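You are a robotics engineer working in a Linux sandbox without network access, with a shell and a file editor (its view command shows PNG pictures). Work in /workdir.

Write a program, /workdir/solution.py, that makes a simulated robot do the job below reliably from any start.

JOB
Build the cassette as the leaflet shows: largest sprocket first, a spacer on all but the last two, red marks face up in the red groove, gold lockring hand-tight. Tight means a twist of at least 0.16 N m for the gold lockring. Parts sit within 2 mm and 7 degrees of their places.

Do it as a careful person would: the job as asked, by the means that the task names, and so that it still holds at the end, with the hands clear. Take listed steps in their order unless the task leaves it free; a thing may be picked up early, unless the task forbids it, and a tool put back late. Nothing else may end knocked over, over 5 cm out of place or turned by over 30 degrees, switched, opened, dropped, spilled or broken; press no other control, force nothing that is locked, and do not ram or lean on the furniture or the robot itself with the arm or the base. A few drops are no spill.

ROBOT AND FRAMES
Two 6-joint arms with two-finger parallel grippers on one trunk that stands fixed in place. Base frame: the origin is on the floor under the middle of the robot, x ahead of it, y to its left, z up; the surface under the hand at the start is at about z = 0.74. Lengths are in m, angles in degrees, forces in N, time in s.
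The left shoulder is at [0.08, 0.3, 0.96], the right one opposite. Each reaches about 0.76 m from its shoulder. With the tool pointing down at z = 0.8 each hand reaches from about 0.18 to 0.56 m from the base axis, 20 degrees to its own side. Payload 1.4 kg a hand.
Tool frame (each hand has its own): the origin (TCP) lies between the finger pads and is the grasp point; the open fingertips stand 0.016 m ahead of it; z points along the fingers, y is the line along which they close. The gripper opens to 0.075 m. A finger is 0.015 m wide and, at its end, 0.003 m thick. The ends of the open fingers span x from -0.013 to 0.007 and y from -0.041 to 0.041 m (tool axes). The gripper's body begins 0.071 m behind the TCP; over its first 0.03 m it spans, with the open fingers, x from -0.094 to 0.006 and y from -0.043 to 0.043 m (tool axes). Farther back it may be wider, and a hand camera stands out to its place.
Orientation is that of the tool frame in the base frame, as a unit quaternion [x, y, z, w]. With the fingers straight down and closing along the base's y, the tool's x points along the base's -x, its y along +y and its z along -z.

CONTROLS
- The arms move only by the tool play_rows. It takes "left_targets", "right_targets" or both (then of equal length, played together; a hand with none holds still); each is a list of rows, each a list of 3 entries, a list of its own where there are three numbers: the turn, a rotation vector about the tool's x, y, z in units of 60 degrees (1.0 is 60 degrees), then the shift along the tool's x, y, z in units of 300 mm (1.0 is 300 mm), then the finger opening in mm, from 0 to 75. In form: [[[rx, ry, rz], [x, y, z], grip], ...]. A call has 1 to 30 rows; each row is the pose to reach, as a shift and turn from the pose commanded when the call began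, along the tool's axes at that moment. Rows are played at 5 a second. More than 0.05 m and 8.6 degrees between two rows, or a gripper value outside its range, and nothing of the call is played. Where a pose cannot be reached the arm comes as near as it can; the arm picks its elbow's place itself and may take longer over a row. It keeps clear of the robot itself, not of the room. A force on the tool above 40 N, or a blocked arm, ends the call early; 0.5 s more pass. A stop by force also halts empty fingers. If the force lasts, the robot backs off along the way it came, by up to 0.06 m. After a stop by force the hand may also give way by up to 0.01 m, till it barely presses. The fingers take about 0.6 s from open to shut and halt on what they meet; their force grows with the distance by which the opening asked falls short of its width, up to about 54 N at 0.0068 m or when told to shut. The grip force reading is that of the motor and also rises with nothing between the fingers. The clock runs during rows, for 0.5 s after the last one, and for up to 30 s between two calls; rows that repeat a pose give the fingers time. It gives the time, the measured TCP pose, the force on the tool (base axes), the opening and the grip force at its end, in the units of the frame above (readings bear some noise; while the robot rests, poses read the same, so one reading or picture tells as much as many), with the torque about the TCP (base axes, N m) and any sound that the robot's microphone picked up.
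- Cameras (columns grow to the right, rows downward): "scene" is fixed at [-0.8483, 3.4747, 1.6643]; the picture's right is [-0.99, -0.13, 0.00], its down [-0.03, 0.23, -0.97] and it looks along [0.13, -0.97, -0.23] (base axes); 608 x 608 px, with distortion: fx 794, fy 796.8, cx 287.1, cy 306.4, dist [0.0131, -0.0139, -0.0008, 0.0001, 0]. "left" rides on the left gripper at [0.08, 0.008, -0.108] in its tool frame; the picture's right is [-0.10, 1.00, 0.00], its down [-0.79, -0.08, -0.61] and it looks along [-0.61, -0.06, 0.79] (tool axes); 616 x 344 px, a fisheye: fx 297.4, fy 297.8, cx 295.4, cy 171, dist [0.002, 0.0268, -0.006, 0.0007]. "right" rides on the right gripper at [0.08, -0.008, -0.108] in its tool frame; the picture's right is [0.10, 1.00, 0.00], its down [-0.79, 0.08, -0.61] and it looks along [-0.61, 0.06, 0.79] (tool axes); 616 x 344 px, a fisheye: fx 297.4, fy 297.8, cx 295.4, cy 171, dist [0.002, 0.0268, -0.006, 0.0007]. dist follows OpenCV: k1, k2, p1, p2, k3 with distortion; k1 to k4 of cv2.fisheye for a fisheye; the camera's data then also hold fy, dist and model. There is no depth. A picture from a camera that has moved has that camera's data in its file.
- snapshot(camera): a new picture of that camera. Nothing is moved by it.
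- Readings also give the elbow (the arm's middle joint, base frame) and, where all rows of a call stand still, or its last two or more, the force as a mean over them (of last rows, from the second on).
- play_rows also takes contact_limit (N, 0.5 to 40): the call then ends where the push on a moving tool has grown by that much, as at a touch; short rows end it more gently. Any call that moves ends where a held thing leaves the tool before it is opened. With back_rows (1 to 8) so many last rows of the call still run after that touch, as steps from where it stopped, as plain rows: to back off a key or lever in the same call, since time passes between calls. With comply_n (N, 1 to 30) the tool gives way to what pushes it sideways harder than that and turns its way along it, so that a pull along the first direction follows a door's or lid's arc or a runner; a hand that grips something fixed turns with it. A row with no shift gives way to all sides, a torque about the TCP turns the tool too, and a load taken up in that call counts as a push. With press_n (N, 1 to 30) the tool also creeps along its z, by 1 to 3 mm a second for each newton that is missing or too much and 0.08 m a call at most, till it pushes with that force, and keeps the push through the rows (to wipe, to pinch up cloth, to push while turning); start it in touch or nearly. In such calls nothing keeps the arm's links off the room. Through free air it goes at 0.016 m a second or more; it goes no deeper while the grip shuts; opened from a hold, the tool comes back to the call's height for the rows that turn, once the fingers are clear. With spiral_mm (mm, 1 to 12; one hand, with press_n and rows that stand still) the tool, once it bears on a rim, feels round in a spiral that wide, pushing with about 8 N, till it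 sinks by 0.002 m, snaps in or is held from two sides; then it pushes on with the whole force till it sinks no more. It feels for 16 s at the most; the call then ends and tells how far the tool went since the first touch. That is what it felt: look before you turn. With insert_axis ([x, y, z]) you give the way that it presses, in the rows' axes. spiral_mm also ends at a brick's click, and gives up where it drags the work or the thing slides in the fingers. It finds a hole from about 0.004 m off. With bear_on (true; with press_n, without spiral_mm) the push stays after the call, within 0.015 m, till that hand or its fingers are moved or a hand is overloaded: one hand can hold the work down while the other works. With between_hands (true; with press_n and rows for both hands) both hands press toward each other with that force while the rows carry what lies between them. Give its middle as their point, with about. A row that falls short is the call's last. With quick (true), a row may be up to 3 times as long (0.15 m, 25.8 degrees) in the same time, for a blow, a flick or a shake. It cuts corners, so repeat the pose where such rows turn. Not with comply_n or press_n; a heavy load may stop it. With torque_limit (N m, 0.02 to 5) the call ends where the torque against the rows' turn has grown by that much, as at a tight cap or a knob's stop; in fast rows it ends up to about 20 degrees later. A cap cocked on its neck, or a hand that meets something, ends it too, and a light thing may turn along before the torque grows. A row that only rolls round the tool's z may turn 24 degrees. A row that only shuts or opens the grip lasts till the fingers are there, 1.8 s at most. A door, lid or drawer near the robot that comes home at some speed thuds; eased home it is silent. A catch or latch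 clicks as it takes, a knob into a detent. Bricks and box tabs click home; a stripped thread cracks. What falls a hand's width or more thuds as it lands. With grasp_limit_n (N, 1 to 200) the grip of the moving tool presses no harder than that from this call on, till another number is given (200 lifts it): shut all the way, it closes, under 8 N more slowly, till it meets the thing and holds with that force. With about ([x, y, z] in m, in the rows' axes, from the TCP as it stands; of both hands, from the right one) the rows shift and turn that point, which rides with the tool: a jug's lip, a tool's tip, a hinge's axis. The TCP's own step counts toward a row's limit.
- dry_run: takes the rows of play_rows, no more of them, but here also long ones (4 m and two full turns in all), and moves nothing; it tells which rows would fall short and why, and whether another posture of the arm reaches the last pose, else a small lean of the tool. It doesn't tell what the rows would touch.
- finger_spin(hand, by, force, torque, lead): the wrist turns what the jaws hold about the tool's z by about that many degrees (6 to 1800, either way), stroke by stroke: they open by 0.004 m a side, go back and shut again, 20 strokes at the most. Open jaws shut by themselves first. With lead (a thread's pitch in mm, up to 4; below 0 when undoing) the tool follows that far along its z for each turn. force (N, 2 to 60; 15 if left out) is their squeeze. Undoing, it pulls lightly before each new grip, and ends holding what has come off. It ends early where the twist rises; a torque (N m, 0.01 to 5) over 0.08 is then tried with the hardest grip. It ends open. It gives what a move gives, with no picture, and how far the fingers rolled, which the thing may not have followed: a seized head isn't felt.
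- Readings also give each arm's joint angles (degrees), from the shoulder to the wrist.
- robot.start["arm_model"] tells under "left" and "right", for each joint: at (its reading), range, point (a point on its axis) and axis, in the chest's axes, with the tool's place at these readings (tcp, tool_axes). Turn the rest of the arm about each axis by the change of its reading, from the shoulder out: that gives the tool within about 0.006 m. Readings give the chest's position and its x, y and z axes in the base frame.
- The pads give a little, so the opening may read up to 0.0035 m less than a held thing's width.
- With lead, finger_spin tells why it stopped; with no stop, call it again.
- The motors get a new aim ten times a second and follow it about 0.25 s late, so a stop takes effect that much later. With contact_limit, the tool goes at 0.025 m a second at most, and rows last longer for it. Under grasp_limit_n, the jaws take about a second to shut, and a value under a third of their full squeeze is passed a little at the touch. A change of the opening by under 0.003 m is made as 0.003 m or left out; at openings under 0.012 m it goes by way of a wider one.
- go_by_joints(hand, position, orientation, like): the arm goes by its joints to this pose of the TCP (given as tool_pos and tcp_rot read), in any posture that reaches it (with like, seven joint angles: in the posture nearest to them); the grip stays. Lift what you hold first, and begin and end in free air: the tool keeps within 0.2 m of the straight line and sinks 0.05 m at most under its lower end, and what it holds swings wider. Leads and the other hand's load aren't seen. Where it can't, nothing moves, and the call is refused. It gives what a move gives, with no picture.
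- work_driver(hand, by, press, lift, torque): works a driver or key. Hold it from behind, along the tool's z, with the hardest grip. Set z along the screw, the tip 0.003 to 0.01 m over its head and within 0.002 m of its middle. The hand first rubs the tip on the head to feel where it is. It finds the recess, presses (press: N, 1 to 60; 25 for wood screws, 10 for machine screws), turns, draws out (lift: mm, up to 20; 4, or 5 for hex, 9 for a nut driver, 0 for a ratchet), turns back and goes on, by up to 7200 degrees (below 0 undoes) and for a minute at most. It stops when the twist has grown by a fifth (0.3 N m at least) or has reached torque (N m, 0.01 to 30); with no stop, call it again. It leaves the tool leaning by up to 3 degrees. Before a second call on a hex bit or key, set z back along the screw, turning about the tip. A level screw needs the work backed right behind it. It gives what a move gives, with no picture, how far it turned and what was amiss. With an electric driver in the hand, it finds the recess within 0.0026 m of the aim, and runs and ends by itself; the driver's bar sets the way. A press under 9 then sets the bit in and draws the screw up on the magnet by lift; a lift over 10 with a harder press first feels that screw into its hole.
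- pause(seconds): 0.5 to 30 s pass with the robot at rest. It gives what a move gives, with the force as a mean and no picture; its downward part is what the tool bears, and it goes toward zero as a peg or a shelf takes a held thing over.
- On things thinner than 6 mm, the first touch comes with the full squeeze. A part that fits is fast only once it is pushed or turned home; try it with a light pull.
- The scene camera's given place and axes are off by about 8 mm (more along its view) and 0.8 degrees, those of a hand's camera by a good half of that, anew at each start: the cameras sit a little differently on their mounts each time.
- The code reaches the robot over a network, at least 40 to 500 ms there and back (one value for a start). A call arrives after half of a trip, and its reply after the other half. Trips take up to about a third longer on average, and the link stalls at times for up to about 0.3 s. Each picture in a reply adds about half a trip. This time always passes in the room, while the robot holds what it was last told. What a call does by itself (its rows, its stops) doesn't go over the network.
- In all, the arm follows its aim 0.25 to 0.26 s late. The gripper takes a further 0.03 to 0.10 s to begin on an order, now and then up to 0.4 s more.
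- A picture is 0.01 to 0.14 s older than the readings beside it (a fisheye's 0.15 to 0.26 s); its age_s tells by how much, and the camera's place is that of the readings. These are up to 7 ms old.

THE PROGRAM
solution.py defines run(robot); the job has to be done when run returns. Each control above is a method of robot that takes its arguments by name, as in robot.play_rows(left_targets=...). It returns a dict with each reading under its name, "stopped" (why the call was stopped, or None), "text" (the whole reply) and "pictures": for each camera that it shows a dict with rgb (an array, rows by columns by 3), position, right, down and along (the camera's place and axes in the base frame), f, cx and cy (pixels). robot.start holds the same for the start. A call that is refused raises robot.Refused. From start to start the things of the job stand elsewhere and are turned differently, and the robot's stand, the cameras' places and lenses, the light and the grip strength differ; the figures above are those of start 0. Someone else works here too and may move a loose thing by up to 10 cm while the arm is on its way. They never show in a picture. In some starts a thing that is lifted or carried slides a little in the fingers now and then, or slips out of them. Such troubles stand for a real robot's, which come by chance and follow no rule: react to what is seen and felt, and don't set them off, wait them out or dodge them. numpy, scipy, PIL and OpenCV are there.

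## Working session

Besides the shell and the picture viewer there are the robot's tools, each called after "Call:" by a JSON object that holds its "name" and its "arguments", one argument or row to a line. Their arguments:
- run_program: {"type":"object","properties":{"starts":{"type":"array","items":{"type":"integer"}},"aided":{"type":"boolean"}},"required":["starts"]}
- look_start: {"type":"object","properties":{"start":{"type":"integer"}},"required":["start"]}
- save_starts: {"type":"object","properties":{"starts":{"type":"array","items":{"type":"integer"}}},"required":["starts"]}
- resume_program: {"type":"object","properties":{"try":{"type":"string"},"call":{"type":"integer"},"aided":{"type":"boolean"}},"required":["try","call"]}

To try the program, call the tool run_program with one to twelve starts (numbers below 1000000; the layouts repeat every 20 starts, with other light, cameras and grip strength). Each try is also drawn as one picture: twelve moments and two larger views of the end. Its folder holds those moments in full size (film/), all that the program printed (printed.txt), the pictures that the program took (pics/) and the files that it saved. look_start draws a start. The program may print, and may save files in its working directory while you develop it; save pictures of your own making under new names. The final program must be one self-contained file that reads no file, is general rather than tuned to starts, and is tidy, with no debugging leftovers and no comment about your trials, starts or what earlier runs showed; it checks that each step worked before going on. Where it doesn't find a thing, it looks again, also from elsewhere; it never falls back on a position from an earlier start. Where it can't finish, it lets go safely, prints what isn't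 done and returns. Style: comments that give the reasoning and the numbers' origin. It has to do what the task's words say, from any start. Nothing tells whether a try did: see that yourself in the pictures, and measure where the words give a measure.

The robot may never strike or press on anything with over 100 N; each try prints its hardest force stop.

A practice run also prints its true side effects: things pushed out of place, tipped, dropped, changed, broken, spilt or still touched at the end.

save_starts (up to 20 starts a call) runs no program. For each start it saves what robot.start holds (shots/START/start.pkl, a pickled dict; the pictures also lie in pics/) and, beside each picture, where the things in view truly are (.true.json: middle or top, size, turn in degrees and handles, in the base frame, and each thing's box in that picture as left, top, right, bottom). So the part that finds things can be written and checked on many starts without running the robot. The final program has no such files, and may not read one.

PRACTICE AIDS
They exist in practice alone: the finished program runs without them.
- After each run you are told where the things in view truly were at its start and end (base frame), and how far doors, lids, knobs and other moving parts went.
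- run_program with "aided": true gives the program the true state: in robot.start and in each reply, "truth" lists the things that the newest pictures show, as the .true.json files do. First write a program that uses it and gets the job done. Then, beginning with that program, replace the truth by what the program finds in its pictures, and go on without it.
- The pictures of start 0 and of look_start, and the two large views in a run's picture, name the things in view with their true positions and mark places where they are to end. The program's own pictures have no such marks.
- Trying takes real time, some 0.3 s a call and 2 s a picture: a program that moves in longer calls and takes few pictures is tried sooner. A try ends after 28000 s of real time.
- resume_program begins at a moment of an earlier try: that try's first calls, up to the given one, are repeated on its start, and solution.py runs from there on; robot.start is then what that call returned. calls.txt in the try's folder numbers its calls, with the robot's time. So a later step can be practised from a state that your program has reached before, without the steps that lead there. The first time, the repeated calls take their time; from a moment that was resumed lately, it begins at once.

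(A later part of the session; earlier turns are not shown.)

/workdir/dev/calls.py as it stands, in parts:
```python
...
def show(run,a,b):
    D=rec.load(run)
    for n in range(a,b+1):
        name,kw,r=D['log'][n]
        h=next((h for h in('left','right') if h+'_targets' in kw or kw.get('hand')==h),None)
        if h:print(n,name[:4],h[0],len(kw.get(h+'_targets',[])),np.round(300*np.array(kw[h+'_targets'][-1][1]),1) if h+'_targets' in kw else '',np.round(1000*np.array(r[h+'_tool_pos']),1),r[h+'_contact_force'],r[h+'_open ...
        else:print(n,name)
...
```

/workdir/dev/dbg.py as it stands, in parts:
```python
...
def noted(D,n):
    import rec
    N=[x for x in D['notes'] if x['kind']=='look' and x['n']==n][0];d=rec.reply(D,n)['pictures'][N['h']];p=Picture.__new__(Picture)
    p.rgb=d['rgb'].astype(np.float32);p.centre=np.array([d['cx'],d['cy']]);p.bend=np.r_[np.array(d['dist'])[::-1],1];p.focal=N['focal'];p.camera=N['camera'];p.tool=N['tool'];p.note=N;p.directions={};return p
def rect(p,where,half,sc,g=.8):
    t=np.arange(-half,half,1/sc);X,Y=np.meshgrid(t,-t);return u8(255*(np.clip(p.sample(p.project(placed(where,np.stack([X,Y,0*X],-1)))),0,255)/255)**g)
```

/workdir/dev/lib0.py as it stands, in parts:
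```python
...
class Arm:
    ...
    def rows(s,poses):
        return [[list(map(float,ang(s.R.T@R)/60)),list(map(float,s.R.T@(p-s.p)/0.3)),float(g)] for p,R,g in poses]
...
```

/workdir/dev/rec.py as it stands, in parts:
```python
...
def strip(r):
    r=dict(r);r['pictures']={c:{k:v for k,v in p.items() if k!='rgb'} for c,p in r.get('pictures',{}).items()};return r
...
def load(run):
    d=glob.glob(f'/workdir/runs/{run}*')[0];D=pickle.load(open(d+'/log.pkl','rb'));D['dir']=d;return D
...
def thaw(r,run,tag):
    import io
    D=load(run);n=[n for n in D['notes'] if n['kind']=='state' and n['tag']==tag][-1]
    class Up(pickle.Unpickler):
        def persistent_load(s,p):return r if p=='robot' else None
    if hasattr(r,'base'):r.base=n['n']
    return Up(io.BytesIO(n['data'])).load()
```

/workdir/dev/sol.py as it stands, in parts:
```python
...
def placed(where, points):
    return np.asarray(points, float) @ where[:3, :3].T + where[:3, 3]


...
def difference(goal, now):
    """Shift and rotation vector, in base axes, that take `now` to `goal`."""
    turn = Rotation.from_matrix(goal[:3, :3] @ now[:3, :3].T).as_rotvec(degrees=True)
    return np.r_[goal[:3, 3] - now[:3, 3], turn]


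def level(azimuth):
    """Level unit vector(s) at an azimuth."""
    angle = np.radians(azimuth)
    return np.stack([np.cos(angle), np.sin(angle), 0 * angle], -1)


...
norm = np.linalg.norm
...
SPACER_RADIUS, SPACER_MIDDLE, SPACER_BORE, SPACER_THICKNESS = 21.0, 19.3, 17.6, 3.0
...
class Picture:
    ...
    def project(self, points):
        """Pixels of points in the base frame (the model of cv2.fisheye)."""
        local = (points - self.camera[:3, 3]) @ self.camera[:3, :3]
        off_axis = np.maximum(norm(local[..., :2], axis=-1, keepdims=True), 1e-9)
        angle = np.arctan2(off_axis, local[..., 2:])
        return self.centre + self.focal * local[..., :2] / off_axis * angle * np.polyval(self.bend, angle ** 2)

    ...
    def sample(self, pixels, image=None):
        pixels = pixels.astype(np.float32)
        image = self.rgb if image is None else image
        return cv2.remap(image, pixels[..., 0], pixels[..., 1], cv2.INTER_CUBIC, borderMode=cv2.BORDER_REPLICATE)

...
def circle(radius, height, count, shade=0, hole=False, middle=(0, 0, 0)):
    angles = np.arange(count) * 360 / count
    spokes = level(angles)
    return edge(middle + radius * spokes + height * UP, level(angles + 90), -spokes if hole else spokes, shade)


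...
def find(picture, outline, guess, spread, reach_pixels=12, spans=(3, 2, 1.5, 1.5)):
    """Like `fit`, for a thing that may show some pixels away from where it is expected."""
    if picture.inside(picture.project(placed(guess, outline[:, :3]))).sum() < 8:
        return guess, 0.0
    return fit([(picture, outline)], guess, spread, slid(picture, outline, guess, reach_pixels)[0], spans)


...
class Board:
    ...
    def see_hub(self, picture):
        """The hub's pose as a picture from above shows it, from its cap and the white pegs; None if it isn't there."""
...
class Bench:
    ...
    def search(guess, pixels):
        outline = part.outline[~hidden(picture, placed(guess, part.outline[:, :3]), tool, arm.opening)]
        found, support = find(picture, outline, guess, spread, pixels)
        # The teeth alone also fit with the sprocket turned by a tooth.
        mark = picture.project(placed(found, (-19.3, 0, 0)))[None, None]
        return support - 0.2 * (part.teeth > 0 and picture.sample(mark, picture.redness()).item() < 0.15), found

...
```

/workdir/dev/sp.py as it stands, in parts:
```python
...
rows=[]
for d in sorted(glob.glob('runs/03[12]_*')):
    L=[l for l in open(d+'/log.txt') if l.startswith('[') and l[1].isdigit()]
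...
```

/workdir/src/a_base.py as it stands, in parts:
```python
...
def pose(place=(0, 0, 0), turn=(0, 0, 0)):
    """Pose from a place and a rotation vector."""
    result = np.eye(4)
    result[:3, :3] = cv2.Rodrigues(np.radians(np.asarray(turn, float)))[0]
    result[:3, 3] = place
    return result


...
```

```bash
cd /workdir; cat src/l_rescue.py
```

```text
# ---------------------------------------------------------------------------
# When a part has slipped: find it, pick it up, and pass it from hand to hand
# ---------------------------------------------------------------------------

def sighted(bench, picture, part, outline, face, span, tilt, count=90):
    """Score and pose of a part's face that lies about as given, turned by half a tooth at most."""
    random, pitch = bench.room.random, 360 / max(part.teeth, 1)
    guesses = [face @ pose(random.normal(size=3) * (0, 0, 4), random.normal(size=3) * (tilt, tilt, 0))
               @ pose(turn=random.uniform(-0.5, 0.5) * pitch * (part.teeth > 0) * UP) for _ in range(count)]
    score, found = hunt(picture, outline, guesses, span, (5, 5, 8, 5, 5, 5 if part.teeth else 0.01))
    if part.teeth:
        # Real teeth don't fit half a tooth farther on; other edges do.
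        score -= max(0, matched(picture, outline, found @ pose(turn=pitch / 2 * UP), 0)[0])
    if part.name == "lockring" and not golden(picture, found):
        score = 0
    return score, found


def levelled(part, face):
    """A picture tells a smooth ring's tilt only to about 10 degrees; within that, it lies flat."""
    return frame(face[:3, 3], UP, face[:3, 0]) if not part.teeth and face[2, 2] > np.cos(np.radians(11)) else face


def spot(bench, picture, part):
    """Score and pose of the likeliest place on the board for a lost part."""
    board, floor, eye, corners = bench.board, bench.floor(), picture.camera[:3, 3], ((-225, -350), (135, 350))
    if part.name == "lockring":
        patches = [picture.on_level(rim, floor[2, 3] + 8) for rim in picture.rims(picture.goldness() > 0.4, 40)]
        rings = [pose(patch.mean(0)) for patch in patches if 14 < norm(patch - patch.mean(0), axis=1).mean() < 25]
        return float(len(rings) > 0), min(rings, key=lambda ring: norm(ring[:3, 3] - eye), default=None)
    if part.teeth:
        guesses = jagged_rings(picture, pitch_radius(part.teeth), floor, *corners)
    else:
        guesses = smooth_rings(picture, part.plain, floor @ pose(part.thickness / 2 * UP), *corners)
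    # What lies in line with a thing of the same look, or with the stack, is that thing.
    sights, fresh = lookalikes(bench, part) - eye, []

    def new(guess):
        return norm(np.cross(sights, unit(guess[:3, 3] - eye)), axis=1).min() > 12

    for guess in filter(new, guesses):
        if len(fresh) < 8 and all(norm(difference(guess, other) * (1, 1, 0, 0.6, 0.6, 0)) > 15 for other in fresh):
            fresh.append(guess)
    results = [sighted(bench, picture, part, part.plain, guess, 8, 3) for guess in fresh]
    return max((result for result in results if new(result[1])), key=lambda result: result[0], default=(0, None))


def lookalikes(bench, part):
    board = bench.board
    if not part.teeth:
        return placed(board.hub, board.pegs + [board.lockring, (0, 0, bench.top)])
    racked = [board.marks[teeth] - MARK_RADIUS * UP for teeth in bench.racked if teeth != part.teeth]
    return placed(board.hub, racked + [board.pegs[-1]] * (part.teeth != SMALLEST) + [(0, 0, bench.top)])


def examine(bench, part, face):
    """A part's pose from a close look at one of its faces; None if it isn't there."""
    if part.name == "lockring":
        # Its two faces look alike from straight above. From aslant, the collar shows on the underside.
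        picture = bench.scan(face[:3, 3], 150, unit(UP + 0.6 * unit(bench.nearer(placed(inverse(bench.board.hub), face[:3, 3])).points[0] - face[:3, 3])))
        (score, face), turn = max(((sighted(bench, picture, part, outline, face, 20, 18, 400), turn) for outline, turn
                                   in ((part.plain, np.eye(4)), (part.under, part.flip))), key=lambda entry: entry[0][0])
        note(picture, part.plain if turn[2, 2] > 0 else part.under, face)  #D
        say("close", round(score, 2), turn[2, 2], face[:3, 2:].T.ravel(), lies(part))  #D
        return levelled(part, face) @ turn if score > 0.45 else None
    picture = bench.scan(face[:3, 3], max(160, 3.6 * part.radius), unit(UP + face[:3, 2]))
    score, face = sighted(bench, picture, part, part.plain, face, 16, 3, 200)
    note(picture, part.plain, face)  #D
    say("close", round(score, 2), face[:3, 2:].T.ravel(), lies(part))  #D
    if not part.teeth:
        # Neither the white foot of an empty peg nor a spacer on its own peg is the lost one.
        on_peg = any(norm((placed(bench.board.hub, peg) - face[:3, 3])[:2]) < 25 for peg in bench.spacers + [part.peg])
        if on_peg or along_ring(picture, face, SPACER_MIDDLE) > 1.1 * along_ring(picture, face, SPACER_RADIUS + 5):
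            return None
    return right_way_up(picture, part, face) if score > 0.5 else None


def right_way_up(picture, part, face):
    """A sprocket's or a spacer's pose from that of the face which the picture shows."""
    if not part.teeth:
        return levelled(part, face)
    marked = with_mark(picture, part, face)
    part.marked = marked is not None
    return marked if part.marked else by_bore(picture, part, face) @ part.flip


def locate(bench, part, near):
    """The pose of a part that lies or leans on the board, searching outward from a place; None if it isn't there."""
    places = placed(bench.floor(), [(x, y, 0) for x in (-140, 20) for y in (-250, -90, 90, 250)])
    for place in sorted(places, key=lambda place: norm((place - near)[:2])):
        score, face = spot(bench, bench.scan(place, 270), part)
        say("spotted", round(score, 2), None if face is None else face[:3, 2:].T.ravel())  #D
        where = examine(bench, part, face) if score > 0.3 else None
        if where is not None:
            return where
    return None


def look_at_hub(bench, part):
    """Tells whether a part that was lost at the hub has dropped into its place, and if it lies
    across the top of the hub instead, its pose."""
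    picture = bench.scan(bench.board.hub[:3, 3], 165)
    hub = bench.board.see_hub(picture)
    if hub is not None and seated(bench, part, picture, hub):
        return True, None
    score, face = sighted(bench, picture, part, part.plain, (bench.board.hub if hub is None else hub) @ pose(part.thickness * UP), 35, 4, 200)
    say("on top", round(score, 2), difference(face, bench.board.hub))  #D
    return False, right_way_up(picture, part, face) if score > 0.5 and difference(face, bench.board.hub)[2] > -4 else None


def leeway(bench, arm, where, hold, others, load=None):
    """The least room, in mm, that the arm has on its way into a hold, and -99 if it can't reach."""
    postures = []
    for step in hold.steps[::-1]:
        postures.append(reach(arm, where @ step, 2.5))
        if postures[-1] is None:
            return -99
    own = spheres(arm, np.array(postures), load, hold.opening)
    return min(bench.room.from_boxes(own, hold.lands).min(), apart(own, others, BERTH).min(), 2 * arm.from_stops(postures))


def between(one, opening, hold):
    """The room that a hand at the pose `one` leaves another hand on its way into a hold of the same part."""
    first, second = hand_spheres(opening), hand_spheres(hold.opening)
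    steps = np.array([placed(step, second[:, :3]) for step in hold.steps])
    return apart((steps, second[:, 3]), (placed(one, first[:, :3]), first[:, 3]), BERTH, len(HAND)).min()


def ready_after(bench, arm, part, hold):
    """Whether the arm can bring the part onto the hub with this hold."""
    return hold.final and (not part.teeth or abs(azimuth(hold.grip[:3, 2])) < 65 and serves(bench, arm, part, hold.grip))


def final_holds(bench, arm, part):
    """The holds that serve this arm at the hub, the likest to its usual grip first."""
    usual = usual_grip(bench, arm, part)
    good = [hold for hold in holds(part) if ready_after(bench, arm, part, hold)]
    return sorted(good, key=lambda hold: norm(difference(hold.grip, usual)[3:]))


def approach(bench, arm, part, where, hold, span):
    """Go to the first step of a hold and see from there how the part truly lies."""
    arm.grip = hold.opening
    bench.go(arm, where @ hold.steps[0], 12)
    picture, outline = arm.look(), part.plain if hold.face[2, 2] > 0 else part.under
    score, face = sighted(bench, picture, part, outline, where @ hold.face, span, 3, 150)
    note(picture, outline, face)  #D
    say("approach", round(score, 2), difference(face @ hold.face, where))  #D
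    if score < 0.3:
        raise Trouble(f"the {part.name} isn't where it was thought to be")
    marked = with_mark(picture, part, face) if part.teeth else None
    if marked is not None:
        part.marked = True
        return marked
    if not part.marked and hold.face[2, 2] > 0:
        return face @ part.flip         # the mark was looked for on the wrong face
    return face @ hold.face


def take(arm, part, where, hold, lying):
    """Go on into the hold and shut the fingers. Returns the grip."""
    *way, tool = [where @ step for step in hold.steps[1:]]
    back = unit(way[-1][:3, 3] - tool[:3, 3])
    arm.slide(*map(arm.led, way), speed=12)
    if lying and hold.lands:
        # A thin part is only caught if the fingertips bear on the board; where it stands clear, they go deeper.
        arm.land(tool, back)
        tool = moved(tool, min(difference(arm.true(), tool)[:3] @ back, 0) * back)
    else:
        arm.lower_to(tool, 2, back)
    arm.set_grip(hold.shut)
    say("taken", arm.opening, round(hold.width, 1), arm.squeeze, difference(arm.true(), where @ hold.grip))  #D
    if not arm.holds() or arm.opening > hold.width + 5:
        raise Trouble(f"the {part.name} isn't in the fingers")
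    grip = inverse(where) @ tool
    if hold.lands and not part.rim_hold:
        # The outer finger may have passed over the rim, into a window.
        grip = moved(grip, unit(grip[:3, 1] * (grip[:3, 1] @ grip[:3, 3])) * (arm.opening - hold.width) / 2)
    return grip


def note_hold(bench, arm, part, hold, grip):
    if hold.final and not part.teeth:
        # A round part has no direction of its own, and a spacer has no top.
        grip = hold.face @ grip
        grip = pose(turn=(azimuth(usual_grip(bench, arm, part)[:3, 2]) - azimuth(grip[:3, 2])) * UP) @ grip
    bench.carry(part, arm, grip, part.marked and ready_after(bench, arm, part, hold))


def best_hold(bench, part, where):
    """The arm and the hold for a lying part that have most room and leave the shortest way to a grip for the hub."""
    options = []
    for arm in bench.arms.values():
        other = bench.other(arm)
        others, finals = spheres(other, other.joints), final_holds(bench, other, part)[:4]
        for hold in holds(part, True):
            tool, normal = where @ hold.grip, (where @ hold.face)[:3, 2]
            if normal[2] < 0 or tool[2, 2] > 0.1 or tool[:3, 2] @ unit(tool[:3, 3] - arm.points[0]) < 0:
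                continue
            room = leeway(bench, arm, where, hold, others)
            if room < 1 or reach(arm, moved(tool, 30 * UP), 2) is None:
                continue
            if ready_after(bench, arm, part, hold):
                prospect = 20
            elif part.name == "spacer":
                prospect = 0
            else:
                prospect = max((min(between(hold.grip, hold.opening, final), 10) - 3 * rank for rank, final in enumerate(finals)), default=0)
            # With a finger in the bore, the grip is the surer the more upright the hand stands.
            slant = (hold.lands and hold.width < part.radius) * (1 + normal @ tool[:3, 2])
            # Chance keeps a hold that has failed from being chosen again and again.
            options.append((2 * min(room, 12) + max(prospect, -25) - 60 * slant + bench.room.random.normal() * 3, room, arm, hold))
    if not options:
        raise Trouble(f"the {part.name} lies where no hand can take it")
    _, room, arm, hold = max(options, key=lambda option: option[0])
    say("pick_up", len(options), round(_), round(room), arm.side, hold.lands, hold.final, hold.face[2, 2], round(hold.width), part.marked, (where @ hold.grip)[:3, 2], round(np.degrees(np.arcsin(abs(hold.grip[2, 2])))))  #D
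    return arm, hold


def pick_up(bench, part, where):
    for arm in bench.arms.values():
        bench.park(arm)
    arm, hold = best_hold(bench, part, where)
    found = approach(bench, arm, part, where, hold, 20)
    if norm(difference(found, where)[3:]) > 25:
        raise Trouble(f"the {part.name} lies otherwise than it seemed")
    face = levelled(part, found @ hold.face)
    excess = face[2, 3] - bench.floor()[2, 3] - part.thickness
    if part.name == "spacer" and face[2, 2] > 0.999 and excess < 12:
        # The height of the board is known better than a picture tells the distance of so small a ring.
        sight = face[:3, 3] - (arm.true() @ arm.mount)[:3, 3]
        face = moved(face, -sight * excess / sight[2])
    grip = take(arm, part, face @ hold.face, hold, True)
    held = arm.true()
    arm.slide(moved(held, 35 * UP), speed=3)
    if not arm.holds() or difference(arm.true(), held)[2] < 15:
        raise Trouble(f"the {part.name} doesn't come up with the fingers")
    note_hold(bench, arm, part, hold, grip)


def meeting(bench, part, choice):
    """A posture for the arm that holds the part, and the hold, of those given, that the other hand can take there.
    The meeting is in front of the hub and low over the board, so that a part that slips stays on it."""
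    holder, taker, random = part.arm, bench.other(part.arm), bench.room.random
    best, found = (-np.inf, None, None), 0
    for _ in range(6000 if choice else 0):
        hold = choice[random.integers(len(choice))]
        where = bench.board.hub @ pose(random.uniform((-160, -130, -60), (-50, 130, 50)), Rotation.random(random_state=random).as_rotvec(degrees=True))
        tools = where @ part.grip, where @ hold.grip
        if any(tool[2, 2] > 0.1 or tool[:3, 2] @ unit(tool[:3, 3] - arm.points[0]) < 0.35 for arm, tool in zip((holder, taker), tools)):
            continue
        posture = reach(holder, tools[0], 5)
        if posture is None:
            continue
        own = spheres(holder, posture, opening=holder.opening + RELEASE)
        room = leeway(bench, taker, where, hold, own)
        if room < 2 or reach(holder, tools[0] @ pose(-45 * UP), 2) is None:
            continue
        room = min(room, bench.room.gaps(holder, posture)[0] - 10, 2 * holder.from_stops(posture))
        # The part's weight should not twist it between either pair of pads.
        twist = sum(abs(np.cross(where[:3, 3] - tool[:3, 3], UP) @ tool[:3, 1]) for tool in tools)
        if room >= 2:
            best, found = max(best, (min(room, 16) - twist / 8 - where[2, 3] / 30, posture, hold), key=lambda entry: entry[0]), found + 1
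        if found == 12:
            break
    say("meeting", len(choice), found, _ if choice else 0, best[0])  #D
    return best[1:]


def hand_over(bench, part):
    """Let the other hand take the part: in a hold for the hub if the holder leaves room for one, else in one that
    makes that room. If its look shows that the plan was wrong, the part stays where it is, better known."""
    holder, taker = part.arm, bench.other(part.arm)
    bench.park(taker)

    def room_for(hold):
        # Till the mark has been seen, the look has to show the face that should bear it.
        return between(part.grip, holder.opening + RELEASE, hold) if part.marked or hold.face[2, 2] > 0 else -99

    finals = [hold for hold in final_holds(bench, taker, part) if room_for(hold) > 2]
    posture, hold = meeting(bench, part, finals[:1])
    if hold is None:
        posture, hold = meeting(bench, part, finals[1:6])
    if hold is None:
        aims = final_holds(bench, holder, part)[:4]
        others = [hold for hold in holds(part) if (hold.width > part.radius or not hold.lands) and room_for(hold) > 2]
        others.sort(key=lambda hold: -min(room_for(hold), max(between(hold.grip, hold.opening, aim) for aim in aims)))
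        posture, hold = meeting(bench, part, others[:10])
    if hold is None:
        raise Trouble(f"the hands find no way to pass the {part.name}")
    bench.room.travel(holder, posture, 15, 30)
    expected = part.in_hand()
    say("hand_over", holder.side, hold.final, hold.lands, hold.face[2, 2], round(azimuth(hold.grip[:3, 2])), expected[:3, 2:].T.ravel(), holder.true()[:3, 2], (expected @ hold.grip)[:3, 2])  #D
    where = approach(bench, taker, part, expected, hold, 35)
    bench.carry(part, holder, inverse(where) @ holder.true(), False)
    if norm(difference(where, expected)[3:]) > 25 or leeway(bench, taker, where, hold, spheres(holder, holder.joints)) < -3:
        return
    grip = take(taker, part, where, hold, False)
    holder.set_grip(min(holder.opening + RELEASE, OPEN))
    note_hold(bench, taker, part, hold, grip)
    holder.slide(holder.true() @ pose(-45 * UP), speed=6)
    if not taker.holds():
        raise Trouble(f"the {part.name} fell between the hands")
    bench.park(holder)


def set_down(bench, part):
    """Lay the held part on a free spot of the board and let go."""
    arm, other, floor, random = part.arm, bench.other(part.arm), bench.floor(), bench.room.random
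    bench.park(other)
    rim = placed(inverse(part.grip), np.vstack([part.radius * level(np.arange(0, 360, 20)), [-part.thickness * UP]]))
    options = []
    for _ in range(1500):
        tool = hand_pose(placed(floor, random.uniform((-150, -250, 0), (0, 250, 0))), *random.uniform((-90, 35, -110), (90, 90, 110)))
        tool = moved(tool, (floor[2, 3] + 2 - placed(tool, np.vstack([rim, PAD_CORNER]))[:, 2].min()) * UP)
        hold = Hold([moved(tool, 45 * UP), tool], tool, None, arm.opening + RELEASE, None, None, False, True)
        room = leeway(bench, arm, np.eye(4), hold, spheres(other, other.joints), part.spheres())
        # The flatter it is laid, the less it topples.
        options.append((min(room, 15) + 20 * abs((tool @ inverse(part.grip))[2, 2]) - 50 * (room < 1), tool))
    tool = max(options, key=lambda option: option[0])[1]
    bench.go(arm, moved(tool, 45 * UP), 12)
    arm.try_slide(arm.led(tool), speed=4)
    bench.carry(part)
    arm.set_grip(min(arm.opening + RELEASE, OPEN))
    arm.slide(arm.true() @ pose(-45 * UP), speed=6)
    bench.park(arm)
```

```bash
cd /workdir; cat > dev/dn.py <<'E'
import re,sys,glob
import numpy as np
H=[]
for d in sorted(glob.glob('runs/'+sys.argv[1]+'_*')):
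    L=[l for l in open(d+'/log.txt') if l.startswith('[') and l[1].isdigit()]
    h=None;hs=None
    for i,l in enumerate(L):
        n=re.findall(r'-?\d+\.?\d*(?:e-?\d+)?|None',l)
        if ' height ' in l:h=float(n[3]);hs=L[i-1]
        if ' down ' in l and ' aim ' in l:
            dn,aim=float(n[1]),float(n[2]);rise=None if n[3]=='None' else float(n[3])
            nxt=next((x for x in L[i+1:i+4] if 'SEATED' in x),'')
            kind=re.search(r'SEATED (\S+)',nxt);kind=kind.group(1) if kind else '?'
            H.append((kind,h,dn-(rise if rise is not None else dn)))
            if rise is None or dn-rise>3.5:print(d[5:],n[0],kind,'height',round(h,1),'down',dn,'aim',aim,rise,l.split(str(n[3]))[-1].strip()[:50],'BAD' if any('TROUBLE' in x for x in L[i+1:i+4]) else '')
for k in sorted({h[0] for h in H}):
    a=np.array([h[1:] for h in H if h[0]==k]);print(k,len(a),'height',np.percentile(a[:,0],[0,10,50,90,100]).round(1),'short',np.percentile(a[:,1],[0,10,50,90,100]).round(1))
E
python dev/dn.py '03[12]'
```

```text
031_start79 90 32-tooth height -15.1 down -19.1 aim -37.0 -37.0 [-3.3  2.7  2.5] [-0.06 -0.12 -0.3 ] 
031_start79 112 spacer height -19.4 down -27.9 aim -32.2 -32.2 [-1.2  0.3  2.3] [-0.04  0.05  0.03] 
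031_start79 134 28-tooth height -12.7 down -17.9 aim -29.2 -29.200000000000003 [ 0.6 -0.3  0.1] [ 0.03 -0.03 -0.14] 
031_start79 199 spacer height -17.2 down -18.4 aim -22.6 -22.6 [ 0.6 -1.2  1.1] [-0.01  0.02  0.03] 
031_start79 227 21-tooth height -13.6 down -15.6 aim -19.6 -19.6 [-1.4 -0.4  0.9] [ 0.01  0.01 -0.02] 
031_start79 290 spacer height -8.5 down -8.4 aim -13.0 -13.0 [-1.1  0.5  0.8] [ 0.01 -0.04 -0.02] 
031_start80 133 32-tooth height -15.3 down -18.4 aim -37.0 -33.0 [-2.6  1.7  1.5] [-0.08 -0.1  -0.23] 
031_start80 175 spacer height -21.2 down -27.3 aim -32.2 -32.2 [-3.   1.9  4.6] [ 0.05 -0.03  0.01] 
031_start81 139 28-tooth height -13.8 down -20.3 aim -29.2 -29.200000000000003 [-1.  -0.8  0.3] [ 0.   -0.02 -0.16] 
031_start81 211 spacer height -16.4 down -23.7 aim -27.4 -27.400000000000002 [-1.  -0.6  3.5] [-0.03 -0.02  0.  ] 
031_start81 275 21-tooth height -12.8 down -13.1 aim -19.6 -19.6 [-0.1  0.4  0.2] [ 0.06  0.02 -0.19] 
031_start82 215 ? height -10.8 down -15.5 aim -37.0 -27.0 [-2.1 -0.8  1.8] [ 0.02 -0.04 -0.08] 
031_start82 380 ? height -21.8 down -27.9 aim -32.2 -32.2 [-0.9  1.5  2.8] [-0.02  0.03  0.01] 
031_start82 401 ? height -12.8 down -24.5 aim -29.2 -29.200000000000003 [-0.5 -0.1  0.5] [ 0.02  0.01 -0.06] 
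031_start83 95 ? height -18.9 down -32.7 aim -37.0 -37.0 [-1.4  2.1  1.8] [ 0.    0.02 -0.38] 
031_start83 119 ? height -21.3 down -28.1 aim -32.2 -32.2 [-1.4  1.2  2.4] [0.07 0.04 0.03] 
031_start83 165 ? height -17.1 down -23.5 aim -27.4 -27.400000000000002 [ 0.1 -0.3  2.6] [ 0.    0.02 -0.02] 
031_start83 207 ? height -18.1 down -18.8 aim -22.6 -22.6 [-0.6  1.1  2.8] [ 0.05  0.   -0.02] 
031_start83 256 ? height -13.7 down -13.9 aim -17.8 -17.8 [ 0.1 -0.8  0.9] [-0.01 -0.01  0.02] 
031_start83 298 ? height -9.5 down -9.4 aim -13.0 -13.0 [-0.9  1.1  1.2] [-0.02  0.04  0.  ] 
031_start84 141 32-tooth height -14.8 down -18.1 aim -37.0 -25.0 [-2.5  1.9  0.8] [-0.01 -0.01 -0.26] 
031_start84 230 28-tooth height -13.0 down -24.9 aim -29.2 -29.200000000000003 [ 0.3  0.2 -0.3] [ 0.04  0.   -0.12] 
031_start85 92 32-tooth height -12.5 down -30.6 aim -37.0 -37.0 [-0.7  0.7 -1.2] [-0.01 -0.01 -0.01] 
031_start85 161 spacer height -19.1 down -28.6 aim -32.2 -32.2 [-2.1  0.1  3.9] [-0.06  0.02  0.  ] 
031_start85 207 spacer height -20.5 down -23.0 aim -27.4 -27.400000000000002 [-1.8 -2.4  3.4] [0.07 0.08 0.05] 
031_start85 364 spacer height -9.4 down -9.4 aim -13.0 -13.0 [-0.4  1.5  1.3] [-0.04  0.    0.01] 
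031_start86 126 32-tooth height -14.6 down -31.9 aim -37.0 -37.0 [-1.3  0.5 -0.5] [-0.05  0.06  0.03] 
031_start86 172 28-tooth height -11.2 down -20.5 aim -29.2 -27.200000000000003 [-1.3 -0.2  0.8] [ 0.    0.03 -0.06] 
031_start86 292 spacer height -17.7 down -18.6 aim -22.6 -22.6 [-0.2  0.   1.9] [-0.01  0.03 -0.02] 
031_start87 95 32-tooth height -13.4 down -30.5 aim -37.0 -37.0 [-3.   4.   1.5] [ 0.02 -0.02 -0.41] 
031_start87 584 ? height -14.8 down -15.1 aim -19.6 -19.6 [-1.8  0.   1.6] [ 0.02  0.01 -0.1 ] 
031_start87 709 ? height -9.3 down -9.4 aim -13.0 -13.0 [-1.   0.7 -0.1] [ 0.   -0.05 -0.01] 
031_start88 159 28-tooth height -13.9 down -19.7 aim -29.2 -29.200000000000003 [-1.2 -0.6  1.3] [ 0.01 -0.07 -0.16] 
031_start88 180 spacer height -20.8 down -23.1 aim -27.4 -27.400000000000002 [-0.1  0.1  3. ] [0.04 0.09 0.03] 
031_start88 243 21-tooth height -12.8 down -14.1 aim -19.6 -19.6 [-0.1 -0.2  1.6] [-0.02  0.03 -0.12] 
031_start88 266 spacer height -13.3 down -13.7 aim -17.8 -17.8 [-2.  -1.6  2.3] [ 0.04 -0.01  0.04] 
031_start89 140 32-tooth height -15.3 down -33.2 aim -37.0 -37.0 [-2.5  2.6  0.2] [-0.02  0.01 -0.22] 
031_start89 162 spacer height -18.3 down -27.4 aim -32.2 -32.2 [-3.4  2.4  1.6] [0.06 0.04 0.  ] 
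031_start89 184 28-tooth height -10.8 down -20.8 aim -29.2 -29.200000000000003 [-1.  -0.3  0.5] [ 0.03  0.02 -0.04] 
031_start89 207 spacer height -19.1 down -21.9 aim -27.4 -27.400000000000002 [-2.  -0.3  3.2] [ 0.02  0.03 -0.01] 
031_start89 263 spacer height -15.0 down -16.7 aim -22.6 -22.6 [-0.5  0.1  1.5] [ 0.03  0.01 -0.01] 
031_start89 285 21-tooth height -13.0 down -13.7 aim -19.6 -19.6 [-1.6 -1.5  1.3] [0.01 0.06 0.  ] 
031_start89 347 spacer height -9.5 down -9.4 aim -13.0 -13.0 [-1.7  1.   0.7] [-0.05 -0.04 -0.01] 
031_start90 92 32-tooth height -12.6 down -33.2 aim -37.0 -37.0 [-0.9  1.2  0.5] [ 0.02  0.01 -0.17] 
031_start90 180 24-tooth height -13.4 down -19.9 aim -24.4 -24.400000000000002 [-1.6  2.2  1.2] [ 0.02  0.01 -0.29] 
031_start90 202 spacer height -17.3 down -18.5 aim -22.6 -22.6 [-0.4  0.9  1.2] [0.04 0.01 0.03] 
032_start100 183 28-tooth height -12.5 down -19.1 aim -29.2 -29.200000000000003 [-1.  -0.5  0.7] [-0.02 -0.03 -0.09] 
032_start100 207 spacer height -17.5 down -21.7 aim -27.4 -27.400000000000002 [-1.4 -1.   2.5] [0.   0.01 0.03] 
032_start100 230 24-tooth height -13.7 down -20.3 aim -24.4 -24.400000000000002 [-1.5  1.9  1.1] [-0.01  0.05 -0.09] 
032_start100 252 spacer height -15.9 down -17.4 aim -22.6 -22.6 [-2.3  1.1  5.7] [ 0.07  0.04 -0.01] 
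032_start100 299 spacer height -12.3 down -12.6 aim -17.8 -17.8 [-2.  -1.1  2.9] [-0.02  0.04  0.02] 
032_start101 242 21-tooth height -14.7 down -15.1 aim -19.6 -19.6 [-1.8 -1.7  1.5] [ 0.02  0.01 -0.06] 
032_start102 195 spacer height -20.0 down -23.8 aim -27.4 -27.400000000000002 [-0.4 -0.2  2.4] [-0.02  0.02 -0.01] 
032_start102 243 spacer height -18.1 down -18.5 aim -22.6 -22.6 [-0.7 -1.6  3.3] [ 0.03 -0.01  0.01] 
032_start102 266 21-tooth height -12.5 down -13.3 aim -19.6 -19.6 [ 0.4 -0.5  0.4] [ 0.02  0.01 -0.04] 
032_start102 402 spacer height -9.2 down -8.3 aim -13.0 -13.0 [ 2.8 -1.7  1.2] [ 0.    0.02 -0.01] 
032_start91 159 spacer height -18.1 down -24.1 aim -32.2 -32.2 [-0.8  1.6  3.9] [-0.03  0.04  0.01] BAD
032_start91 185 28-tooth height -11.8 down -22.7 aim -29.2 -29.200000000000003 [-1.  -0.3  0. ] [-0.02  0.04 -0.02] 
032_start91 207 spacer height -18.1 down -22.7 aim -27.4 -27.400000000000002 [-0.6 -0.2  3.2] [ 0.   -0.02 -0.01] 
032_start91 254 spacer height -12.9 down -15.2 aim -22.6 -22.6 [ 1.  -0.7  0.7] [ 0.   -0.02  0.04] BAD
032_start91 306 spacer height -12.9 down -13.3 aim -17.8 -17.8 [-0.3 -0.9  1.5] [-0.01  0.02  0.  ] 
032_start91 362 spacer height -8.1 down -8.3 aim -13.0 -13.0 [-1.7  1.6  2.3] [-0.08  0.03 -0.01] 
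032_start92 92 32-tooth height -14.8 down -32.9 aim -37.0 -37.0 [-3.4  1.6  1.9] [ 0.02 -0.01 -0.2 ] 
032_start92 116 spacer height -16.0 down -28.3 aim -32.2 -32.2 [ 1.1 -0.6  0.8] [0.02 0.   0.  ] BAD
032_start92 145 28-tooth height -12.0 down -20.4 aim -29.2 -29.200000000000003 [-1.  -0.3  0.6] [ 0.02 -0.05 -0.07] 
032_start92 313 spacer height -9.2 down -9.4 aim -13.0 -13.0 [-1.5  1.4  1. ] [ 0.06 -0.04  0.  ] 
032_start93 99 32-tooth height -14.0 down -25.1 aim -37.0 -37.0 [-1.8  3.2  2.5] [-0.01 -0.07 -0.4 ] 
032_start93 276 spacer height -17.1 down -27.6 aim -32.2 -32.2 [0.8 0.4 0.6] [ 0.    0.03 -0.02] 
032_start93 299 28-tooth height -12.6 down -14.8 aim -29.2 -29.200000000000003 [-1.9  1.1  3.2] [-0.01 -0.02 -0.23] 
032_start93 464 21-tooth height -9.7 down -10.5 aim -19.6 -19.6 [-0.8 -1.4  1.6] [-0.01 -0.01 -0.07] 
032_start93 583 spacer height -5.1 down -4.6 aim -8.2 -8.2 [-0.9 -0.6 -0.2] [-0.02 -0.03  0.02] 
032_start94 90 32-tooth height -14.2 down -31.7 aim -37.0 -37.0 [-1.5  2.2  0.4] [-0.02  0.03 -0.1 ] 
032_start94 112 spacer height -16.1 down -26.4 aim -32.2 -32.2 [ 0.9 -0.7  0.3] [ 0.    0.02 -0.02] 
032_start94 136 28-tooth height -12.2 down -23.5 aim -29.2 -29.200000000000003 [-0.8 -0.8  0.1] [ 0.01 -0.03 -0.06] 
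032_start94 184 24-tooth height -3.4 down -3.1 aim -24.4 -24.400000000000002 [-2.5  2.7  3.7] [-0.02 -0.07  0.01] 
032_start94 206 spacer height -17.9 down -18.3 aim -22.6 -22.6 [-0.8 -0.3  2.7] [0.03 0.06 0.01] 
032_start94 230 21-tooth height -12.6 down -13.0 aim -19.6 -19.6 [-0.3 -0.6  1.2] [ 0.01  0.03 -0.18] 
032_start95 240 21-tooth height -13.1 down -15.1 aim -19.6 -19.6 [-0.2 -0.6  1.1] [ 0.01  0.01 -0.1 ] 
032_start96 90 32-tooth height -14.0 down -29.7 aim -37.0 -37.0 [-3.   2.3  0.4] [ 0.   -0.03 -0.31] 
032_start96 141 28-tooth height -12.6 down -20.2 aim -29.2 -29.200000000000003 [-1.1 -0.6  0.9] [ 0.   -0.07 -0.11] 
032_start97 118 spacer height -17.8 down -27.3 aim -32.2 -32.2 [-0.3 -0.4  1.5] [ 0.03  0.01 -0.01] BAD
032_start97 145 28-tooth height -11.8 down -20.6 aim -29.2 -29.200000000000003 [-1.8 -1.4 -0.2] [ 0.05  0.   -0.01] 
032_start97 192 24-tooth height -16.6 down -19.8 aim -24.4 -24.400000000000002 [-2.8  2.1  1.6] [ 0.04  0.01 -0.36] 
032_start97 265 spacer height -11.2 down -11.6 aim -17.8 -17.8 [-0.1  0.5 -0.1] [ 0.06 -0.01  0.  ] BAD
032_start98 149 28-tooth height -3.0 down -4.1 aim -29.2 -29.200000000000003 [-2.8 -1.1  3.6] [ 0.03 -0.12 -0.04] BAD
032_start98 430 28-tooth height -14.3 down -22.9 aim -29.2 -29.200000000000003 [-0.7 -0.1  0.5] [ 0.01 -0.03 -0.06] 
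032_start98 523 21-tooth height -10.1 down -10.4 aim -19.6 -19.6 [-0.7  0.3  1.3] [ 0.04 -0.01 -0.15] 
032_start98 557 spacer height -7.6 down -7.8 aim -17.8 -17.8 [-2.  -0.7  1.5] [-0.01  0.03 -0.03] BAD
032_start99 100 32-tooth height -13.7 down -18.1 aim -37.0 -37.0 [-2.3  2.3  2.1] [-0.04 -0.14 -0.23] 
032_start99 122 spacer height -20.4 down -27.3 aim -32.2 -32.2 [-0.4  1.3  1.1] [0.03 0.05 0.01] 
032_start99 145 28-tooth height -9.1 down -22.0 aim -29.2 -29.200000000000003 [0.1 0.5 1.4] [ 0.01  0.   -0.14] 
032_start99 248 spacer height -16.9 down -17.9 aim -22.6 -22.6 [-0.4  0.8  1.2] [ 0.    0.02 -0.04] 
12-tooth 17 height [-8.5 -7.4 -5.9 -5.1 -4.1] short [-1.9 -1.2  0.5  1.8  1.9]
14-tooth 17 height [-7.7 -6.8 -5.6 -4.5 -4.3] short [-2.2 -1.2  0.3  1.1  1.2]
16-tooth 17 height [-12.2  -9.8  -9.3  -8.4  -8.1] short [-2.1  0.4  1.1  1.8  2.1]
18-tooth 18 height [-13.8 -13.7 -12.7 -12.2 -12. ] short [0.  0.7 1.8 2.4 2.4]
21-tooth 19 height [-15.5 -14.6 -12.7 -10.8  -9.7] short [-0.7  1.2  4.   7.1  9.2]
24-tooth 19 height [-17.7 -16.6 -14.  -12.7  -3.4] short [ 0.9  1.2  1.9  4.5 21.3]
28-tooth 22 height [-16.7 -14.2 -12.6 -10.9  -3. ] short [ 0.8  2.3  7.  11.2 25.1]
32-tooth 22 height [-16.3 -15.5 -14.8 -13.3 -12.5] short [ 0.1  1.5  3.9 14.3 18.9]
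? 40 height [-21.8 -19.  -13.4  -6.1  -4. ] short [-3.6  0.3  2.5  4.3 11.5]
spacer 113 height [-21.9 -20.5 -16.9  -7.3  -5.1] short [-1.5  0.4  2.9  4.9 10. ]
```

```bash
cd /workdir
sed -n 1,200p src/c_pic.py | grep -n "def \|class " ; grep -n "^def \|^class " src/d_fit.py src/e_shapes.py; sed -n '/def see_hub/,/^    def [a-z]/p' src/g_survey.py; sed -n '/^def find(/,/^def /p' src/d_fit.py; cat dev/dbg.py | head -70
```

```text
7:def camera_pose(data):
11:class Picture:
14:    def __init__(self, arm, data):
24:    def correct(self, slack=0):
31:    def project(self, points):
38:    def rays(self, pixels):
45:    def on_level(self, pixels, height):
50:    def inside(self, pixels, border=4):
54:    def sample(self, pixels, image=None):
59:    def edge_directions(self, blur=1.1):
69:    def jaggedness(self):
76:    def redness(self):
80:    def goldness(self):
84:    def rims(self, mask, least):
90:    def red_spots(self):
103:    def round_patches(self, image, levels, height, radius, tolerance, roundness=0.06):
src/d_fit.py:10:def edge(points, tangents, outward, shade):
src/d_fit.py:15:def stroke(start, end, count, outward, shade=0):
src/d_fit.py:20:def circle(radius, height, count, shade=0, hole=False, middle=(0, 0, 0)):
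src/d_fit.py:26:def outline_in(picture, outline, where):
src/d_fit.py:36:def edge_strengths(picture, pixels, normals, shades, span):
src/d_fit.py:47:def slid(picture, outline, where, span):
src/d_fit.py:62:def onto_pixel(picture, where, point, pixel=None, shift=0):
src/d_fit.py:69:class Edges:
src/d_fit.py:93:def fit(views, guess, spread, start=None, spans=(3, 2, 1.5, 1.5)):
src/d_fit.py:119:def find(picture, outline, guess, spread, reach_pixels=12, spans=(3, 2, 1.5, 1.5)):
src/d_fit.py:126:def matched(picture, outline, where, span):
src/d_fit.py:143:def hunt(picture, outline, guesses, span, spread):
src/d_fit.py:150:def smooth_rings(picture, outline, floor, low, high):
src/d_fit.py:156:def jagged_rings(picture, radius, floor, low, high):
src/e_shapes.py:11:def finger_outline(opening):
src/e_shapes.py:20:def arc(radius, first, last, count, hole=False, shade=0, height=0):
src/e_shapes.py:26:def bore_outline():
src/e_shapes.py:39:def pitch_radius(teeth):
src/e_shapes.py:43:def teeth_outline(teeth):
src/e_shapes.py:52:def hidden(picture, points, tool, opening):
    def see_hub(self, picture):
        """The hub's pose as a picture from above shows it, from its cap and the white pegs; None if it isn't there."""
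        discs = np.vstack([circle(PEG_RADIUS, 0, 24, 1, middle=peg) for peg in self.pegs])
        hub, support = find(picture, discs, self.hub, (4, 4, 1.5, 0.7, 0.7, 1.5), 12, (5, 3, 2, 1.5))
        cap, cap_support = find(picture, circle(CAP_RADIUS, 0, 32, 1), hub, (3, 3, 4, 0.01, 0.01, 0.01), 10)
        hub = onto_pixel(picture, hub, (0, 0, 0), picture.project(cap[:3, 3]))
        say("see_hub", difference(hub, self.hub), round(support, 2), round(cap_support, 2), difference(cap, hub)[2].round(1))  #D
        # The stack and the hands hide many of the pegs.
        if support < 0.25 or cap_support < 0.7:
            return None
        if not self.groove_seen:
            # One of the flange's 16 light spoke holes is in line with the groove; they
            # give its direction far better than the triangle does.
            angles = np.arange(0, 360, 1.5)
            shades = picture.sample(picture.project(placed(hub, 25.67 * level(angles) - 40.6 * UP))[None])[0].sum(1)
            turn = pose(turn=np.degrees(np.angle(shades @ np.exp(16j * np.radians(angles)))) / 16 * UP)
            say("yaw", azimuth(turn[:3, 0]))  #D
            hub, self.hub, self.groove_seen = hub @ turn, self.hub @ turn, True
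            for place in [*self.pegs, *self.marks.values(), self.lockring, self.triangle]:
                place[:] = placed(inverse(turn), place)
        return hub


def find_mount(arm, opened, shut):
    """Where the camera truly sits on the hand, from the dark fingers against a light background.

    The shut fingers give the direction to their tips, the open ones the distance."""
    views = [(opened, finger_outline(OPEN)), (shut, finger_outline(0))]
    opened.camera = shut.camera = arm.given_mount
    tips = pose((0, 0, TIP_Z))
    aligned, _ = slid(*views[1], np.eye(4), 35)
    sight = unit(placed(aligned, RIDGE[0]) - arm.given_mount[:3, 3])
    starts = [moved(aligned, sight * depth) for depth in np.arange(-30, 31.0)]
    start = max(starts, key=lambda where: Edges(*views[0], where, 2.5).trust.sum())
    views = [(picture, outline - np.r_[tips[:3, 3], np.zeros(7)]) for picture, outline in views]
    where, support = fit(views, tips, (6, 4, 6, 0.4, 0.4, 0.4), start @ tips, (8, 6, 4, 3, 2, 1.5))
    if support > 0.7:
        arm.finger_mount = tips @ inverse(where) @ arm.given_mount
    say("mount", support)  #D
    return support > 0.7
def find(picture, outline, guess, spread, reach_pixels=12, spans=(3, 2, 1.5, 1.5)):
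    """Like `fit`, for a thing that may show some pixels away from where it is expected."""
    if picture.inside(picture.project(placed(guess, outline[:, :3]))).sum() < 8:
        return guess, 0.0
    return fit([(picture, outline)], guess, spread, slid(picture, outline, guess, reach_pixels)[0], spans)


def matched(picture, outline, where, span):
import sys,pickle,numpy as np,cv2
sys.path.insert(0,'/workdir/dev')
import sol
from sol import *
np.set_printoptions(suppress=True,linewidth=220,precision=2)
class Still:
    def __init__(s,start):s.start=start
def grid(ims,cols):
    h=max(i.shape[0] for i in ims);w=max(i.shape[1] for i in ims)
    M=np.zeros(((len(ims)+cols-1)//cols*h,cols*w,3),np.uint8)
    for k,i in enumerate(ims):M[k//cols*h:k//cols*h+i.shape[0],k%cols*w:k%cols*w+i.shape[1]]=i
    return M
def show(ims,cols=3,f='/workdir/view/a.png'):
    cv2.imwrite(f,np.ascontiguousarray(grid(ims,cols)[...,::-1]))
def u8(a):return np.ascontiguousarray(np.clip(a,0,255).astype(np.uint8))
def ring(im,uv,col,r=6):cv2.circle(im,tuple(int(round(v)) for v in uv),r,col,1)
def load8(s):
    D=pickle.load(open(f'/workdir/runs/008_start{s}/log.pkl','rb'));R=Still(D['start']);A={h:Arm(R,h) for h in('left','right')};P=[]
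    for e in D['log']:
        A[e['h']].read(e['read']);p=Picture(A[e['h']],e['pic']);p.tag=e['tag'];p.cmd=e['q'][A[e['h']].real];P.append(p)
    return A,P
LAY=dict(A=(601,20),B=(501,20),C=(551,-30),D=(501,-30))
def lay(s):
    s%=20
    return 'A' if s in(0,4) else 'B' if s in(1,5,8) else 'C' if s in(2,6,9,11) else 'D'
RACK={32:(35,245,822),24:(-35,245,806),18:(-100,244,795),14:(-160,243,787),28:(15,-245,814),21:(-65,-245,800),16:(-140,-247,791)}
def over(p,outl,where,scale=3,col=(0,255,0),im=None):
    if im is None:im=cv2.resize(u8(255*(p.rgb/255)**.7),None,fx=scale,fy=scale,interpolation=cv2.INTER_CUBIC)
    for q in p.project(placed(where,outl[:,:3])):
        x,y=np.round((q+.5)*scale-.5).astype(int)
        if 0<=x<im.shape[1]-1 and 0<=y<im.shape[0]-1:im[y:y+2,x:x+2]=col
    return im
def crop(p,im,point,half,scale=3):
    u=np.round(p.project(np.array(point,float))*scale).astype(int);h=half*scale
    im=cv2.copyMakeBorder(im,h,h,h,h,cv2.BORDER_CONSTANT);u=np.clip(u,0,[616*scale,344*scale])
    return im[u[1]:u[1]+2*h,u[0]:u[0]+2*h]
def noted(D,n):
    import rec
    N=[x for x in D['notes'] if x['kind']=='look' and x['n']==n][0];d=rec.reply(D,n)['pictures'][N['h']];p=Picture.__new__(Picture)
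    p.rgb=d['rgb'].astype(np.float32);p.centre=np.array([d['cx'],d['cy']]);p.bend=np.r_[np.array(d['dist'])[::-1],1];p.focal=N['focal'];p.camera=N['camera'];p.tool=N['tool'];p.note=N;p.directions={};return p
def rect(p,where,half,sc,g=.8):
    t=np.arange(-half,half,1/sc);X,Y=np.meshgrid(t,-t);return u8(255*(np.clip(p.sample(p.project(placed(where,np.stack([X,Y,0*X],-1)))),0,255)/255)**g)
```

```bash
cd /workdir; cat > dev/seat.py <<'E'
import sys,re,glob,pickle;sys.path[:0]=['/workdir/dev']
import rec,sol,dbg;from sol import *
class R:pass
sol.say=lambda *a:None
out=[]
for d in sorted(glob.glob('runs/03[12]_*')):
    run=d[5:];D=rec.load(run);tag=None;todo=[]
    for l in open(d+'/log.txt'):
        m=re.match(r'\[(\d+)\] STATE (\S+)',l)
        if m:tag=m.group(2)
        m=re.match(r'\[(\d+)\] SEATED spacer (.*)',l)
        if m:todo.append((int(m.group(1)),tag,m.group(2)[:12]))
    for n,tag,txt in todo:
        try:
            b,_=rec.thaw(R(),run,tag);p=dbg.noted(D,n)
        except Exception as e:print(run,n,repr(e));continue
        far=norm(p.camera[:3,3]-b.board.hub[:3,3])
        if far>220:continue
        hub=b.board.see_hub(p)
        if hub is None:print(run,n,'nohub');continue
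        seat=hub@pose((0,0,b.top+3))
        out.append((run,n,b.top,p,seat,txt))
pickle.dump(out,open('/tmp/seat.pkl','wb'));print(len(out))
E
time timeout 550 python dev/seat.py | tail -20
```

```text
031_start90 206 nohub
032_start100 474 nohub
032_start99 252 nohub
136
real	0m18.453s
user	0m28.775s
sys	0m0.810s
```

```bash
cd /workdir; cat > dev/seat2.py <<'E'
import sys,pickle;sys.path[:0]=['/workdir/dev']
import sol,dbg;from sol import *
out=pickle.load(open('/tmp/seat.pkl','rb'));rows=[]
for run,n,top,p,seat,txt in out:
    def ring(r):return p.sample(p.project(placed(seat,r*level(np.arange(0,360,10))))[None])[0].mean(-1)
    i,o=ring(SPACER_MIDDLE),ring(SPACER_RADIUS+1.8)
    f,s=find(p,circle(SPACER_RADIUS,0,48,-1),seat,(1,1,1,1,1,.01),3)
    rows.append((np.median(i)/np.median(o),np.percentile(i,85)/np.median(o),np.percentile(o,15)/np.median(o),np.mean(i<0.55*o),s,norm(difference(f,seat)[:2]),run,n,top,p,seat))
rows.sort(key=lambda r:r[3])
for r in rows[:20]:print(np.round(r[:6],2),r[6:9])
print(np.percentile([r[:6] for r in rows[20:]],[0,10,50,90,100],axis=0).round(2))
ims=[]
for r in rows[:18]:
    im=dbg.rect(r[9],r[10],36,3);cv2.putText(im,f'{r[6][1:3]}/{r[6][9:]} {r[7]} {r[3]:.2f}',(2,12),0,.45,(255,255,0),1);ims.append(im)
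dbg.show(ims,6)
E
timeout 500 python dev/seat2.py
```

```text
[0.95 1.11 0.92 0.   0.21 1.99] ('032_start94', 352, -9.2)
[0.98 1.17 0.8  0.03 0.38 2.59] ('032_start98', 621, -18.8)
[0.93 1.06 0.75 0.03 0.35 2.76] ('032_start98', 673, -18.8)
[0.96 1.19 0.76 0.03 0.27 3.09] ('032_start98', 725, -18.8)
[0.93 1.02 0.73 0.03 0.25 2.38] ('032_start98', 776, -18.8)
[0.9  1.1  0.74 0.06 0.33 2.47] ('032_start98', 564, -18.8)
[0.95 1.14 0.75 0.06 0.29 2.21] ('032_start98', 615, -18.8)
[1.   1.19 0.75 0.08 0.31 2.48] ('032_start98', 801, -18.8)
[0.88 1.19 0.59 0.08 0.38 2.63] ('032_start99', 313, -18.8)
[1.   1.16 0.25 0.14 0.25 0.62] ('032_start91', 426, -9.2)
[0.3  0.44 0.25 0.64 0.6  0.03] ('031_start80', 179, -33.2)
[0.31 0.41 0.24 0.64 0.67 0.33] ('031_start87', 436, -33.2)
[0.32 0.53 0.26 0.64 0.71 0.61] ('031_start90', 116, -33.2)
[0.35 0.62 0.25 0.64 0.65 0.26] ('032_start100', 163, -33.2)
[0.28 0.74 0.27 0.64 0.69 0.78] ('032_start93', 280, -33.2)
[0.29 0.56 0.22 0.67 0.69 0.55] ('031_start79', 116, -33.2)
[0.37 0.77 0.29 0.67 0.62 0.18] ('031_start83', 123, -33.2)
[0.37 0.82 0.29 0.67 0.73 0.43] ('031_start85', 165, -33.2)
[0.35 0.63 0.3  0.67 0.65 0.48] ('031_start86', 153, -33.2)
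[0.37 0.51 0.29 0.67 0.69 0.37] ('032_start101', 117, -33.2)
[[0.15 0.29 0.12 0.67 0.27 0.06]
 [0.2  0.31 0.24 0.72 0.67 0.13]
 [0.26 0.39 0.79 0.94 0.89 0.41]
 [0.32 0.48 0.94 1.   1.   0.73]
 [0.4  0.82 0.98 1.   1.   1.77]]
```

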